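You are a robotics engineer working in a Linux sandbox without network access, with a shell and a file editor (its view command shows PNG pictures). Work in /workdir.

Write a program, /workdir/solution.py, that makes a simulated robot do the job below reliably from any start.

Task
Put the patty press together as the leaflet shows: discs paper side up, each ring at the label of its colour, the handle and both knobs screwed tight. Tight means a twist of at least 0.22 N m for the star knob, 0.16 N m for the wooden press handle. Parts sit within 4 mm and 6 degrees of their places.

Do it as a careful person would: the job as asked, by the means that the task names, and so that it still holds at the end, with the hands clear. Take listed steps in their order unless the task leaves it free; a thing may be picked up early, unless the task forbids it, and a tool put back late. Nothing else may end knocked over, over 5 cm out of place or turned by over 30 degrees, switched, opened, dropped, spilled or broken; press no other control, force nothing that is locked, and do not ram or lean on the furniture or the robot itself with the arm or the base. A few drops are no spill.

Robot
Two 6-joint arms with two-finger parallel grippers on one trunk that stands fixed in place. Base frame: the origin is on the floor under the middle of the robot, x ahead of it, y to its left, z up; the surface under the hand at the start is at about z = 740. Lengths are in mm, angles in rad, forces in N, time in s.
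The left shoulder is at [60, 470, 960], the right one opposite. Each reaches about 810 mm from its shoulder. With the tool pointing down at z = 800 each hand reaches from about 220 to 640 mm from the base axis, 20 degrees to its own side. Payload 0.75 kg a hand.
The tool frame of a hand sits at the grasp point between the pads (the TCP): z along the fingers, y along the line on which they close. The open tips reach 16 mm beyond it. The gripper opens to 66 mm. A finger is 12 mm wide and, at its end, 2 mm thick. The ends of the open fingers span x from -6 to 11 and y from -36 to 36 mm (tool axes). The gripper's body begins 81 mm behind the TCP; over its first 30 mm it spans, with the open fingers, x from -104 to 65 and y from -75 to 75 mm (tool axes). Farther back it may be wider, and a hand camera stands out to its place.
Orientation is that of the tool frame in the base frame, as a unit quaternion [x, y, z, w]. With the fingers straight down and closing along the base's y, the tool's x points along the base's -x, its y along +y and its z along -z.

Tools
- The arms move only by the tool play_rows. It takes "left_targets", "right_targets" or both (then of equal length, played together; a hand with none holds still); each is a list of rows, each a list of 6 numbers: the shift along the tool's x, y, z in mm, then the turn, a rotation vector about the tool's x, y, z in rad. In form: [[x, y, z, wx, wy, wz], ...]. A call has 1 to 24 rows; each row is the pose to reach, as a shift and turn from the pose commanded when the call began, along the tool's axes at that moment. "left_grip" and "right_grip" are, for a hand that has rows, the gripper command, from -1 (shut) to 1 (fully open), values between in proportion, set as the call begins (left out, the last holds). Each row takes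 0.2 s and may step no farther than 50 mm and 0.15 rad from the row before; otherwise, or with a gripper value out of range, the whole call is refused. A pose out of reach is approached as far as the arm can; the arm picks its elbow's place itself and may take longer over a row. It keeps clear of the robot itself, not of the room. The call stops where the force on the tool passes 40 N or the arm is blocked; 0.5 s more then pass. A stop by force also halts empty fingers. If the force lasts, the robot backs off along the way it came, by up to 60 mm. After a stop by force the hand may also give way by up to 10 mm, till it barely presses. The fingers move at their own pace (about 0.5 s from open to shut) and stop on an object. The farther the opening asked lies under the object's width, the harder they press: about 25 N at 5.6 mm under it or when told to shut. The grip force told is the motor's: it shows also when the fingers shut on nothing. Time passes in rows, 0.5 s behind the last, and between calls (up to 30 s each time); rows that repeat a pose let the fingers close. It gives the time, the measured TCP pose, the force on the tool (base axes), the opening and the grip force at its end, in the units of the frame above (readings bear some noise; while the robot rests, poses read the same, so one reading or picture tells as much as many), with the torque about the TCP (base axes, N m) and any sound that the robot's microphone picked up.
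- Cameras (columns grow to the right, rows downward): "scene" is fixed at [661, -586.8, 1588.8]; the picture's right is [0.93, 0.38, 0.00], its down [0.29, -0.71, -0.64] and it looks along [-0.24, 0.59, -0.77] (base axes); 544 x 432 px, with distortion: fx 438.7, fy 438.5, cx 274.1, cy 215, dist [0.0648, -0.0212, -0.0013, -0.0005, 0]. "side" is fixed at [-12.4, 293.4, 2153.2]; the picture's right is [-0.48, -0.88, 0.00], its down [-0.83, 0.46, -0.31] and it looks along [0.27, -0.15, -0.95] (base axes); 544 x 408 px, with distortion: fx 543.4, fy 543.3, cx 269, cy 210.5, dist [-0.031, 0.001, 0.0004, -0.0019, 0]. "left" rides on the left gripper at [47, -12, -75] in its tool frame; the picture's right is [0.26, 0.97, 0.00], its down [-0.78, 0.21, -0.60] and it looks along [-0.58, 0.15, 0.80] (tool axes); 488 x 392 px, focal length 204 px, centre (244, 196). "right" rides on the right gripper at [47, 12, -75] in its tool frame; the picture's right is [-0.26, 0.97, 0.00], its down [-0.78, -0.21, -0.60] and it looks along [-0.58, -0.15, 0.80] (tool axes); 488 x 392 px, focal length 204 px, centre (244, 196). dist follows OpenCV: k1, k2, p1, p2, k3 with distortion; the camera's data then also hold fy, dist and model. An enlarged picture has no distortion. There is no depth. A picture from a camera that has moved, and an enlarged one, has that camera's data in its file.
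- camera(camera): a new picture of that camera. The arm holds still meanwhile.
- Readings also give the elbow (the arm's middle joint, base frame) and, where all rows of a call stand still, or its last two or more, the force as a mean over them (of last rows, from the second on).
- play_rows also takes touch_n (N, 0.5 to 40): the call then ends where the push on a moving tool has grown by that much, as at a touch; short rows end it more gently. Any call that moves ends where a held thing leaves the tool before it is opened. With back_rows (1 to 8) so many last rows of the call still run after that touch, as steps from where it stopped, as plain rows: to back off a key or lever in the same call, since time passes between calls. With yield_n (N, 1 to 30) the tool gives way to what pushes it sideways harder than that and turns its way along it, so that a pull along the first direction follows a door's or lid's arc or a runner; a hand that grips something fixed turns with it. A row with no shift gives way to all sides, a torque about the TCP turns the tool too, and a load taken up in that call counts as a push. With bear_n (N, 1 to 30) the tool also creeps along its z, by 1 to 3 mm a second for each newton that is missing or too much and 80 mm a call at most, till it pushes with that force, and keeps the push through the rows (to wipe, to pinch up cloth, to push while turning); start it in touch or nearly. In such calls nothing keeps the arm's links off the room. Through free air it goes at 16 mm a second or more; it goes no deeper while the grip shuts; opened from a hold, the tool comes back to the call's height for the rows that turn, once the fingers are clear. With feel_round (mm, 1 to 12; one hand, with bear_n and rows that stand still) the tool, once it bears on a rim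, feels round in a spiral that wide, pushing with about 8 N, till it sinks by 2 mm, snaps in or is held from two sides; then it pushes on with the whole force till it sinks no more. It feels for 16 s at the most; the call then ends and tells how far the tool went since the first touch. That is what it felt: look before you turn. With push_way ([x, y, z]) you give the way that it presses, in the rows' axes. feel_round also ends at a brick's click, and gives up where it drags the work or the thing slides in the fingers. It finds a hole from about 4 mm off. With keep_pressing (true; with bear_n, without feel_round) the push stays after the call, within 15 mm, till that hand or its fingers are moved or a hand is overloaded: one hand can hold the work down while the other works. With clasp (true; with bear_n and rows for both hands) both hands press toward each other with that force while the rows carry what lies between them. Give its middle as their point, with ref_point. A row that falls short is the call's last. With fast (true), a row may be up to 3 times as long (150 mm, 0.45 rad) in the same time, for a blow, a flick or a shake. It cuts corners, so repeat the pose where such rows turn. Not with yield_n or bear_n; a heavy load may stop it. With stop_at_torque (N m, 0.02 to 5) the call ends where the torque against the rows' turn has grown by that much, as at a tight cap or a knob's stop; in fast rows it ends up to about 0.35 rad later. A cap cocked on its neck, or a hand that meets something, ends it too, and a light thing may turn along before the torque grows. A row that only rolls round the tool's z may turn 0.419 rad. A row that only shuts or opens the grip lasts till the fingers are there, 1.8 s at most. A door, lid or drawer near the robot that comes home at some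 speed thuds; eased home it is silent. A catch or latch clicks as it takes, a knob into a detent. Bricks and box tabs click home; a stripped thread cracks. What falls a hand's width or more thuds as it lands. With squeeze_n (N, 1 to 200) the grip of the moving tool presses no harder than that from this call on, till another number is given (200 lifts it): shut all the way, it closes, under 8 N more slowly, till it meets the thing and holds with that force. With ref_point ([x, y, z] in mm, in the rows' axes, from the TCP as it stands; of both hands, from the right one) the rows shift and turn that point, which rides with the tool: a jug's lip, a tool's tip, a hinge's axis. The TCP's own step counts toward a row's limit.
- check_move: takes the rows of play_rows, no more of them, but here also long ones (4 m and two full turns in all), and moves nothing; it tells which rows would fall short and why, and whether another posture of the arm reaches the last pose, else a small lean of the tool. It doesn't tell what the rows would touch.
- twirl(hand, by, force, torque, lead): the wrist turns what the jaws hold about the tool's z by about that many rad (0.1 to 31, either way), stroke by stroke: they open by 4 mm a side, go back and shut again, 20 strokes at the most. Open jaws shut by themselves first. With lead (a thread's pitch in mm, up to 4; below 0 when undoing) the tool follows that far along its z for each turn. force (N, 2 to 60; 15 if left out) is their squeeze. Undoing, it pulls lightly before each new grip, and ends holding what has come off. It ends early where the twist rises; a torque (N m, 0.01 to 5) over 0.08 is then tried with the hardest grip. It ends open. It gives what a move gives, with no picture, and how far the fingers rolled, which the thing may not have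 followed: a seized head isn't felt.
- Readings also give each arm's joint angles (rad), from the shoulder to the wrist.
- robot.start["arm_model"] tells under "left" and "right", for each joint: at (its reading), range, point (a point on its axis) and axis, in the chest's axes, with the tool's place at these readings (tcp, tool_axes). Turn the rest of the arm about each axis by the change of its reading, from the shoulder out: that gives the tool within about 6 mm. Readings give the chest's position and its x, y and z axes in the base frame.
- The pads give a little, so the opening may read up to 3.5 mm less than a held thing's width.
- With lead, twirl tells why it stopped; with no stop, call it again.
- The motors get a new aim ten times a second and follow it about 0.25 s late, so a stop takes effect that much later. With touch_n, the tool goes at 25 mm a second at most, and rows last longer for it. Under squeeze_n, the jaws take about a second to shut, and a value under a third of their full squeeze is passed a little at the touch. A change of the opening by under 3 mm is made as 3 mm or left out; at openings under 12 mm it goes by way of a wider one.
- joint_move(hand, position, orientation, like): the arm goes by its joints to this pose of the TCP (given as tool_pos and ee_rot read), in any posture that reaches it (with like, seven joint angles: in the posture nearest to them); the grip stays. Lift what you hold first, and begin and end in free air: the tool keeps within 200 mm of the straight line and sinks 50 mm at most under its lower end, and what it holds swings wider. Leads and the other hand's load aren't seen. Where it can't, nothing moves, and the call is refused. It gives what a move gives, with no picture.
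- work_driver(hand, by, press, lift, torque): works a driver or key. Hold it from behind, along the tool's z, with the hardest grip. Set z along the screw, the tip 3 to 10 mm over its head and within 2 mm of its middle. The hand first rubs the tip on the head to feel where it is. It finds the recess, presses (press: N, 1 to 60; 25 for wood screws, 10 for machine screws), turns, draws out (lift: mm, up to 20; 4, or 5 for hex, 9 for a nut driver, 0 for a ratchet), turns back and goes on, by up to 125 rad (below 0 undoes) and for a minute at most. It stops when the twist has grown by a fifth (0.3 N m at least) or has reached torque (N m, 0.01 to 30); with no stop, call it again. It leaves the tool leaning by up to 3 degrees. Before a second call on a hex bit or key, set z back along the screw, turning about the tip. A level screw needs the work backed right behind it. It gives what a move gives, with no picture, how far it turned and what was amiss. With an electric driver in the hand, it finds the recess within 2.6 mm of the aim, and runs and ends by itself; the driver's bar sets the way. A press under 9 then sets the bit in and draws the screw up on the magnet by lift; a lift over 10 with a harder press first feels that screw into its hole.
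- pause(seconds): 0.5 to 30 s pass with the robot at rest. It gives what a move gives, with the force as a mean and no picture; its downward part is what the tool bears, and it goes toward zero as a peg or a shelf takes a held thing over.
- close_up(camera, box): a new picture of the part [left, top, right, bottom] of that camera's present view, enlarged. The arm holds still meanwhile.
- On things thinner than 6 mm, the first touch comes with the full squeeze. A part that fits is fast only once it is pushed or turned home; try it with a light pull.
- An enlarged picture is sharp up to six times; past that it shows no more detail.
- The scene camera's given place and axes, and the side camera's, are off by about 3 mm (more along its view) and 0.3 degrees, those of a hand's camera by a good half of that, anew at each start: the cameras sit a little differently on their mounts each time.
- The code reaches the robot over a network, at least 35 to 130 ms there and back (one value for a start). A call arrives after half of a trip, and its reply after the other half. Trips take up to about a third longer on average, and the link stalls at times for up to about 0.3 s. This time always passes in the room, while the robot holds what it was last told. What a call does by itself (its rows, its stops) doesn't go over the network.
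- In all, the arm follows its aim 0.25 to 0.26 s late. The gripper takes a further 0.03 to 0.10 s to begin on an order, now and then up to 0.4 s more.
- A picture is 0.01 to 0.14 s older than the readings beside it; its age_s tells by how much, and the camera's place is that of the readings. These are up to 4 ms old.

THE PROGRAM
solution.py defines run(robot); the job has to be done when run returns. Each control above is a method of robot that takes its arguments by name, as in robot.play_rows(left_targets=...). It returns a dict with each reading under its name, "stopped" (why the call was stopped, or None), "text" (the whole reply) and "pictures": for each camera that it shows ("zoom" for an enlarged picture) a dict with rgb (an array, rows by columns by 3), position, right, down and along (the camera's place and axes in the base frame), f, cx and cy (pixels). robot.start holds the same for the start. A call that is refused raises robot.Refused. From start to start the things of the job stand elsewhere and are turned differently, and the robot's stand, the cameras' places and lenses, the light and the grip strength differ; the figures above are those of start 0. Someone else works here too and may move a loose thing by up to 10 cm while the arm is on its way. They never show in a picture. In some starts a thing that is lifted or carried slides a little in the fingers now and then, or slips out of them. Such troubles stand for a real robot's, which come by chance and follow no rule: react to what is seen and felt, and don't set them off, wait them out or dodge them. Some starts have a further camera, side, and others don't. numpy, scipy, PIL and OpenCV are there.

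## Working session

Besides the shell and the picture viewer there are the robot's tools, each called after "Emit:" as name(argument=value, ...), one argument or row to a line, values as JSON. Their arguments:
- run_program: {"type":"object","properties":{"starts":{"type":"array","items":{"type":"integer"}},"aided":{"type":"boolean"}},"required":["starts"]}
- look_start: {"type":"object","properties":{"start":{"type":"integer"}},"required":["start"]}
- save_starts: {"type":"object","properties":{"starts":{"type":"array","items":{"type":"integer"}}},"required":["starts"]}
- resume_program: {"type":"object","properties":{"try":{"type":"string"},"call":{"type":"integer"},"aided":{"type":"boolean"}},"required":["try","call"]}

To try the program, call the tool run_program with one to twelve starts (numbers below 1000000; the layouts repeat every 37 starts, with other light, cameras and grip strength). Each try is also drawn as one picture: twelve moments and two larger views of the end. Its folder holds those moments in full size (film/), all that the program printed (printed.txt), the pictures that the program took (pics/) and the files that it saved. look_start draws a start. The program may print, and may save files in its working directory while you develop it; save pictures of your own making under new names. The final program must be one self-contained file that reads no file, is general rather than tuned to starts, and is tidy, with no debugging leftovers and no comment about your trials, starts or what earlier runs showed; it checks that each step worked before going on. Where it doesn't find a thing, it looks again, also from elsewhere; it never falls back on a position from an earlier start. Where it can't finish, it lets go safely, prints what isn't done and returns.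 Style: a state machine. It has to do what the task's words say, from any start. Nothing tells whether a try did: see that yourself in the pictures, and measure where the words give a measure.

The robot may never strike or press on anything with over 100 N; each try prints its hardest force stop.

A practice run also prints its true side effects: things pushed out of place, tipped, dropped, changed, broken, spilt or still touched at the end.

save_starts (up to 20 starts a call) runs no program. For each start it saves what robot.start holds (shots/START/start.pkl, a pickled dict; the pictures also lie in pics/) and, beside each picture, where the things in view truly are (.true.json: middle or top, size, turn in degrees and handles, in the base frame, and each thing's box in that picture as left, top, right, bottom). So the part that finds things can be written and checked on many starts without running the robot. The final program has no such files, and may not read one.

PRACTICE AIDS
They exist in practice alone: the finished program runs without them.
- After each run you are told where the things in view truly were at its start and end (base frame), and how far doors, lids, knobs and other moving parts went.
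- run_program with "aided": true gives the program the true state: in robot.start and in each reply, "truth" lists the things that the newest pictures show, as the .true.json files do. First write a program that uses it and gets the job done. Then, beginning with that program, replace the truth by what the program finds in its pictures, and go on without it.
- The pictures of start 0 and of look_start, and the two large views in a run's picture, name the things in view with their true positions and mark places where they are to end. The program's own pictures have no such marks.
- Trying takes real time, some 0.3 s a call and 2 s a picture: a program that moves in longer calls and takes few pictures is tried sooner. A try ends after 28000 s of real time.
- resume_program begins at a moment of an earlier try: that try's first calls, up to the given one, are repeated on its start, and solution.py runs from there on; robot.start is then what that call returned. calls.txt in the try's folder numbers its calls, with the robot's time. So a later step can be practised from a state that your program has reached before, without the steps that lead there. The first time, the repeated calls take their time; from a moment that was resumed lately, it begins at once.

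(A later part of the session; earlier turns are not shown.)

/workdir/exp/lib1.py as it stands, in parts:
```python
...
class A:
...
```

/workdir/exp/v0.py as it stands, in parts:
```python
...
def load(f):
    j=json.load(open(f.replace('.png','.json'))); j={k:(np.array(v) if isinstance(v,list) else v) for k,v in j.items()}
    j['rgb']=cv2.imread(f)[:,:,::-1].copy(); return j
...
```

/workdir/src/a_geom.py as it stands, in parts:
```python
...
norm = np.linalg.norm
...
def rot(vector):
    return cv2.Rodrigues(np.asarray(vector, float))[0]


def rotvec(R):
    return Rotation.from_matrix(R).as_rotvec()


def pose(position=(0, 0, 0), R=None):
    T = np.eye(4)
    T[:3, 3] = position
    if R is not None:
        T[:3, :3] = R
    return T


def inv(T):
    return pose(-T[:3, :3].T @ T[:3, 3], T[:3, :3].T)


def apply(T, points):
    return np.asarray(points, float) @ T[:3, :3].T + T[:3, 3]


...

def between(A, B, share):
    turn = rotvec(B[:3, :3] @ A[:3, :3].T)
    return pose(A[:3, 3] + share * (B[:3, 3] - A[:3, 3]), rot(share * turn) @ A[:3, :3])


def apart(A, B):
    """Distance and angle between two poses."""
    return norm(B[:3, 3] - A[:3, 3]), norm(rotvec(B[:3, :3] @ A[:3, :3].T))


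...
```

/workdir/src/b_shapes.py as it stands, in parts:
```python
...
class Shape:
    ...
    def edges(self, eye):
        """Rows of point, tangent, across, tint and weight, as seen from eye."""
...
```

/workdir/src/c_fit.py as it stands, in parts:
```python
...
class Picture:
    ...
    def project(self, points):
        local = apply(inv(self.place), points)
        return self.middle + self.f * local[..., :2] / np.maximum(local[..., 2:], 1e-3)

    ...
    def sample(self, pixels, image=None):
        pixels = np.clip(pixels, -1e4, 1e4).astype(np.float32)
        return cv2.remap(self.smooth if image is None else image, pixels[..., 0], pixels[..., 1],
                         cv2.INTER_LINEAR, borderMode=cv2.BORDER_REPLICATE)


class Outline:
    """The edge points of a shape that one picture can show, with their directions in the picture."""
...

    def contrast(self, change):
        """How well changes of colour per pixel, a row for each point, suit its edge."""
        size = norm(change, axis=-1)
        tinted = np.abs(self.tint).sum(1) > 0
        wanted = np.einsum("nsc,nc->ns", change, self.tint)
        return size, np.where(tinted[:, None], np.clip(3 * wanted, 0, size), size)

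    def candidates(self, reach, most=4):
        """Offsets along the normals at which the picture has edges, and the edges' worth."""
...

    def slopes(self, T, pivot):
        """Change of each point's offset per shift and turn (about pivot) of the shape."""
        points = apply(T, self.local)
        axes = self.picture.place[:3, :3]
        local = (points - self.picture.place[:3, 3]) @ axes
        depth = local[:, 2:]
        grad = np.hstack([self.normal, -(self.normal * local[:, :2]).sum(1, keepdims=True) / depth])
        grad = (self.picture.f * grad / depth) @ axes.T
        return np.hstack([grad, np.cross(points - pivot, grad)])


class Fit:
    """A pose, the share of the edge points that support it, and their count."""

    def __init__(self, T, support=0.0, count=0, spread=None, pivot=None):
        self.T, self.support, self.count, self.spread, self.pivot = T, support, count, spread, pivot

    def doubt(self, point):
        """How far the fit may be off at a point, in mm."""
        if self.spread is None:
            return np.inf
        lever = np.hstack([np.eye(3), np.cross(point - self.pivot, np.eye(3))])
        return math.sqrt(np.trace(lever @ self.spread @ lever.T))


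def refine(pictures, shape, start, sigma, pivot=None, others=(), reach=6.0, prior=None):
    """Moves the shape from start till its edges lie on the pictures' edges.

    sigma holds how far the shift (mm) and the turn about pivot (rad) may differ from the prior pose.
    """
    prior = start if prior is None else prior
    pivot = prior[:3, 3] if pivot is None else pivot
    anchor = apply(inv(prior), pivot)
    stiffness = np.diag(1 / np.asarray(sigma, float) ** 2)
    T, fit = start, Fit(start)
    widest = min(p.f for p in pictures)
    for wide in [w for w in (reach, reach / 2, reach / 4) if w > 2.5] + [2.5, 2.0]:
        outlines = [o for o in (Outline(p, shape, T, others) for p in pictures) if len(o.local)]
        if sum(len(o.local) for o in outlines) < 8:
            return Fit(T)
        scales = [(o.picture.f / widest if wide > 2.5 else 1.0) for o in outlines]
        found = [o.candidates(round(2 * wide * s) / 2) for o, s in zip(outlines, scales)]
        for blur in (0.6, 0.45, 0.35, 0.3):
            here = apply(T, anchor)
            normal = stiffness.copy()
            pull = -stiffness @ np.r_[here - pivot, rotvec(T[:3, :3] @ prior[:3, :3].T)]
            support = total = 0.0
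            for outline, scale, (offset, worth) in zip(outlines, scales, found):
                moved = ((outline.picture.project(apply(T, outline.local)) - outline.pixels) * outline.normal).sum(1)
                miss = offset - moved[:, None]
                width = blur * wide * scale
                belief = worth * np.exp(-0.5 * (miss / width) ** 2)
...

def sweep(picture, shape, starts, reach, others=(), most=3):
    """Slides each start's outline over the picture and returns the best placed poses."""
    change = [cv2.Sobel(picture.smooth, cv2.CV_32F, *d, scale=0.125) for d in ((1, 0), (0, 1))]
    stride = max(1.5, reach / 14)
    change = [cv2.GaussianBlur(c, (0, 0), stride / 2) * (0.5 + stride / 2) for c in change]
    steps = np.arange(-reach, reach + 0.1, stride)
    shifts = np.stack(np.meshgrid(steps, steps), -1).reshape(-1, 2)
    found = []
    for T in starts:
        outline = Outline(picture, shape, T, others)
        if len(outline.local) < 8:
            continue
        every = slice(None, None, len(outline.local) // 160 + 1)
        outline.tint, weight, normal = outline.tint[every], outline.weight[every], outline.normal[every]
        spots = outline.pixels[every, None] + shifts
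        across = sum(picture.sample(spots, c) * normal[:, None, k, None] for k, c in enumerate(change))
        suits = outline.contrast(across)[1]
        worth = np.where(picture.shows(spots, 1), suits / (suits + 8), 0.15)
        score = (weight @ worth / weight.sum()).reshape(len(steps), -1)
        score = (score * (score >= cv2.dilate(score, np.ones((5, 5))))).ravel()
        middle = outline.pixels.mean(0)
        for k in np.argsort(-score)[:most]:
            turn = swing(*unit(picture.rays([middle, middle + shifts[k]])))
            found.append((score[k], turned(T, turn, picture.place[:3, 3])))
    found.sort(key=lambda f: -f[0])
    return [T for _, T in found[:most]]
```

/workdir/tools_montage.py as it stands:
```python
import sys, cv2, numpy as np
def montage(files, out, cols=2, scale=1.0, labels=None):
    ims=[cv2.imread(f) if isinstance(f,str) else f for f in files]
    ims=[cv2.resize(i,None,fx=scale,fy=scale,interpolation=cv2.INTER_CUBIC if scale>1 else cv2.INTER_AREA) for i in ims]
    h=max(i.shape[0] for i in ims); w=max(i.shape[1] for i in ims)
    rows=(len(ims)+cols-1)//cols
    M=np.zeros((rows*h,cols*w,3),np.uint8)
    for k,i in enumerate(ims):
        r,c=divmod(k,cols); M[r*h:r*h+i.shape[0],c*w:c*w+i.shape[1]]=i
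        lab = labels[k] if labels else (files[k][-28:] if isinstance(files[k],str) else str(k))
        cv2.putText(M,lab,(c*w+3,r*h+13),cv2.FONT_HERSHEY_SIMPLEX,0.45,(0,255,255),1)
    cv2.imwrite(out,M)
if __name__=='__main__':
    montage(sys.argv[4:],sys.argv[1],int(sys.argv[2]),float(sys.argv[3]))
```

View /workdir/tmp/m.png

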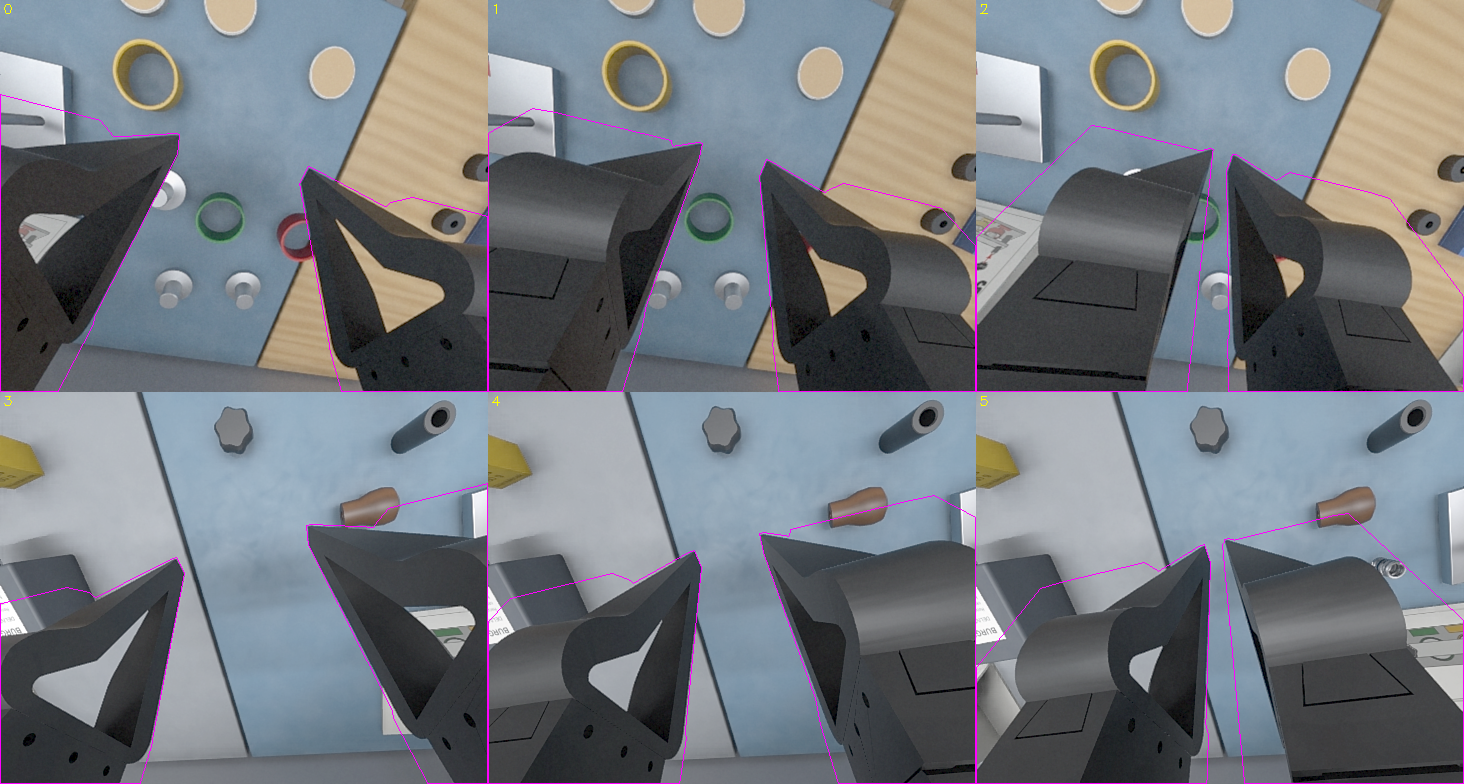

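```bash
cd /workdir && cp src/c_fit.py tmp/c_fit_old.py && python3 - <<'EOF'
s=open('src/c_fit.py').read()
a=s.index('class Fit:'); b=s.index('def sweep(')
new='''class Fit:
    """A pose, the covariance of its shift and turn, and how well the pictures bear it out."""

    def __init__(self, T, spread, support=0.0, count=0.0):
        self.T, self.spread, self.support, self.count = T, spread, support, count

    def doubt(self, point):
        """How far the fit may be off sideways at a point, in mm."""
        way = lever(point - self.T[:3, 3])[:2]
        return math.sqrt(np.trace(way @ self.spread @ way.T))


def refine(pictures, shape, prior, start=None, others=(), reach=6.0):
    """Moves the shape from start (else from the prior fit) till its edges lie on the pictures' edges."""
    stiffness = np.linalg.inv(prior.spread)
    T = prior.T if start is None else start
    widest = min(p.f for p in pictures)
    for wide in [w for w in (reach, reach / 2, reach / 4) if w > 2.5] + [2.5, 2.0]:
        outlines = [o for o in (Outline(p, shape, T, others) for p in pictures) if len(o.local)]
        if sum(len(o.local) for o in outlines) < 8:
            return Fit(prior.T, prior.spread)
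        scales = [(o.picture.f / widest if wide > 2.5 else 1.0) for o in outlines]
        found = [o.candidates(round(2 * wide * s) / 2) for o, s in zip(outlines, scales)]
        for blur in (0.6, 0.45, 0.35, 0.3):
            normal, pull = stiffness.copy(), -stiffness @ change(prior.T, T)
            support = total = 0.0
            for outline, scale, (offset, worth) in zip(outlines, scales, found):
                moved = ((outline.picture.project(apply(T, outline.local)) - outline.pixels) * outline.normal).sum(1)
                miss = offset - moved[:, None]
                width = blur * wide * scale
                belief = worth * np.exp(-0.5 * (miss / width) ** 2)
                share = belief / (belief.sum(1, keepdims=True) + 0.15) * outline.weight[:, None]
                slopes = outline.slopes(T)
                noise = 4 * width ** 2
                normal += (slopes * share.sum(1)[:, None]).T @ slopes / noise
                pull += slopes.T @ (share * miss).sum(1) / noise
                support += ((belief.max(1) > 0.08) * outline.weight).sum()
                total += outline.weight.sum()
            T = changed(T, np.linalg.solve(normal, pull))
    return Fit(T, np.linalg.inv(normal), support / total, support)


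'''
s=s[:a]+new+s[b:]
s=s.replace('''    def slopes(self, T, pivot):
        """Change of each point's offset per shift and turn (about pivot) of the shape."""''','''    def slopes(self, T):
        """Change of each point's offset per shift and turn of the shape."""''').replace("np.cross(points - pivot, grad)","np.cross(points - T[:3, 3], grad)")
s=s.replace('def contrast(self, change):','def contrast(self, rise):').replace('size = norm(change, axis=-1)','size = norm(rise, axis=-1)').replace('"nsc,nc->ns", change,','"nsc,nc->ns", rise,')
s=s.replace('    change = [cv2.Sobel','    rises = [cv2.Sobel').replace('    change = [cv2.GaussianBlur(c, (0, 0), stride / 2) * (0.5 + stride / 2) for c in change]','    rises = [cv2.GaussianBlur(r, (0, 0), stride / 2) * (0.5 + stride / 2) for r in rises]').replace('picture.sample(spots, c) * normal[:, None, k, None] for k, c in enumerate(change)','picture.sample(spots, r) * normal[:, None, k, None] for k, r in enumerate(rises)')
open('src/c_fit.py','w').write(s)
s=open('src/a_geom.py').read()
s=s.replace('''def between(A, B, share):
    turn = rotvec(B[:3, :3] @ A[:3, :3].T)
    return pose(A[:3, 3] + share * (B[:3, 3] - A[:3, 3]), rot(share * turn) @ A[:3, :3])


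def apart(A, B):
    """Distance and angle between two poses."""
    return norm(B[:3, 3] - A[:3, 3]), norm(rotvec(B[:3, :3] @ A[:3, :3].T))
''','''def change(A, B):
    """The shift and the turn, as six numbers, that take pose A to pose B."""
    return np.r_[B[:3, 3] - A[:3, 3], rotvec(B[:3, :3] @ A[:3, :3].T)]


def changed(T, step):
    return pose(T[:3, 3] + step[:3], rot(step[3:]) @ T[:3, :3])


def between(A, B, share):
    return changed(A, share * change(A, B))


def apart(A, B):
    """Distance and angle between two poses."""
    return norm(change(A, B).reshape(2, 3), axis=1)


def lever(arm):
    """Maps a small shift and turn of a body at one point to those at a point that lies at arm from it."""
    M = np.eye(6)
    M[:3, 3:] = np.cross(arm, np.eye(3))
    return M


def scatter(side, height, tilt, yaw):
    """A covariance of shift and turn from its standard deviations."""
    return np.diag(np.square([side, side, height, tilt, tilt, yaw]))
''')
open('src/a_geom.py','w').write(s)
EOF
python3 -c "
import numpy as np
a=np.array([1.,2,3]);w=np.array([.1,-.3,.2]);print(np.cross(a,np.eye(3))@w,np.cross(w,a))"
cat > exp/t13.py <<'EOF'
from dev import *
LG=pickle.load(open('runs/006_start0/log.pkl','rb'))
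out=[]
for t in ('spring','bar','knob','handle'):
    for e in [e for e in LG if e['tag']==t][1::2]:
        out.append((255*(e['data']['rgb']/255.)**.7).astype(np.uint8)[:,:,::-1])
montage(out,'tmp/m.png',6,.55)
EOF
./py exp/t13.py; grep -n "settle" runs/006_start0/printed.txt | head -40
```

```text
[-1.3 -0.1  0.5] [-1.3 -0.1  0.5]
1:   settle 0 [-1.   1.6  1.8] 0.56 [ -1.   3.   2.  -1. -13.   5.]
2:   settle 1 [ 1.3 -1.1  0.1] 0.29 [ -3.   2.  11.   1. -10.   5.]
3:   settle 2 [-0.7  0.3 -1.3] 0.38 [ -3. -17.  12.   1.  -0.   2.]
4:   settle 3 [-1.6  0.9 -1.2] 0.59 [ -2. -18.  12.   0. -12.  -2.]
5:   settle 4 [-0.5 -1.  -0.8] 0.13 [  4. -20.  12.  -0. -10.  -1.]
6:   settle 5 [-1.3  2.5 -2.5] 0.61 [  3. -20.   4.   0.   1.  -0.]
8:   settle 0 [-1.8 -0.2  0.6] 0.3 [ -2. -20.  -3.  -3.  -6.   5.]
9:   settle 1 [-0.4 -1.5  1.1] 0.42 [ 5.  8. -9. -3. -1.  6.]
10:   settle 2 [0.3 0.3 0. ] 0.3 [ 4.  6. -5. -0. -1. -1.]
11:   settle 3 [0.4 0.2 0. ] 0.3 [ -3. -18.  14.  -0. -11.  -2.]
12:   settle 4 [-0.8  0.4 -2.4] 0.22 [ -3. -19.   9.  -0.  -8.  -4.]
13:   settle 5 [-1.3  0.3 -0.6] 0.24 [ -2. -17. -11.   2.   4.  -2.]
15:   settle 0 [-1.7 -0.8  2.7] 0.14 [-2.  5. -3.  2. -5.  2.]
16:   settle 1 [0.1 0.1 0.5] 0.13 [ 3.  5.  1.  1. -9.  4.]
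17:   settle 2 [ 1.1 -0.4 -0.2] 0.26 [  2. -15.   8.   1.  -5.   3.]
18:   settle 3 [-0.7  1.1 -0.9] 0.5 [ -2. -16.   8.  -1.  -2.   1.]
19:   settle 4 [-0.9  0.8 -0.8] 0.48 [  2. -18.   9.  -0. -10.  -2.]
20:   settle 5 [ 0.6 -0.4 -0.5] 0.15 [ -2. -19.   9.  -3.  -7.  -1.]
22:   settle 0 [ 0.8  1.2 -0.4] 0.48 [ -2. -19.   8.  -3.  -4.  -1.]
23:   settle 1 [ 0.4  0.2 -1.9] 0.09 [ -4. -23.   7.  -1.  -2.   0.]
24:   settle 2 [ 0.  -0.1  1.8] 0.24 [ -4. -22.  -1.  -1.  -4.  -3.]
25:   settle 3 [ 0.  -1.5  0.3] 0.26 [-3.  3. 11.  2. -4. -6.]
26:   settle 4 [-1.5  1.5 -4.2] 0.47 [  3. -15.  -0.   0.   3.   3.]
27:   settle 5 [-1.1  1.2 -1.9] 0.42 [  4. -16. -11.  -4.   2.   7.]
29:   settle 0 [ 3.2 -0.9  2.5] 0.52 [  2. -16.  -2.   0.  -2.  -3.]
30:   settle 1 [ 0.   0.4 -2.9] 0.38 [ -1. -22.   7.  -3.  -3.   0.]
31:   settle 2 [-1.  -0.4 -0.9] 0.24 [  3. -23.   6.   1.  -4.   3.]
32:   settle 3 [ 0.5 -0.9  0.9] 0.21 [  3. -23.  -3.   4.  -3.   1.]
33:   settle 4 [-0.5  0.3  0.6] 0.21 [  3. -19.   1.   4.   1.   1.]
34:   settle 5 [0.3 1.1 1.7] 0.24 [ 2.  8. -6. -2. -1.  1.]
36:   settle 0 [ 0.4 -2.3  0.3] 0.21 [-1.  6. -2. -6. -7.  6.]
37:   settle 1 [ 0.1 -0.9 -1.8] 0.22 [  3. -20.  12.  -5.  -9.   5.]
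38:   settle 2 [-0.3 -0.5 -1.2] 0.12 [  4. -23.  13.  -5.  -6.   5.]
39:   settle 3 [-0.1 -0.2 -0.8] 0.12 [  4. -25.  13.  -5.  -7.   4.]
40:   settle 4 [ 0.  -0.1  0. ] 0.18 [  3. -26.  14.  -3.  -8.   3.]
42:   settle 0 [ 0.  -2.1  0. ] 0.18 [  3. -26.  14.  -3.  -8.   3.]
43:   settle 1 [-0.3  0.3  0.1] 0.12 [  2. -25.  13.   3.  -9.   1.]
44:   settle 2 [ 0.8 -1.1  0.4] 0.39 [-0.  4. -4. -3. -4.  8.]
45:   settle 3 [-1.7  0.5  0. ] 0.45 [  4. -13.   7.  -2.  -5.   7.]
46:   settle 4 [-1.2  0.2 -1. ] 0.33 [ 4.  4.  6. -0. -7.  6.]
```

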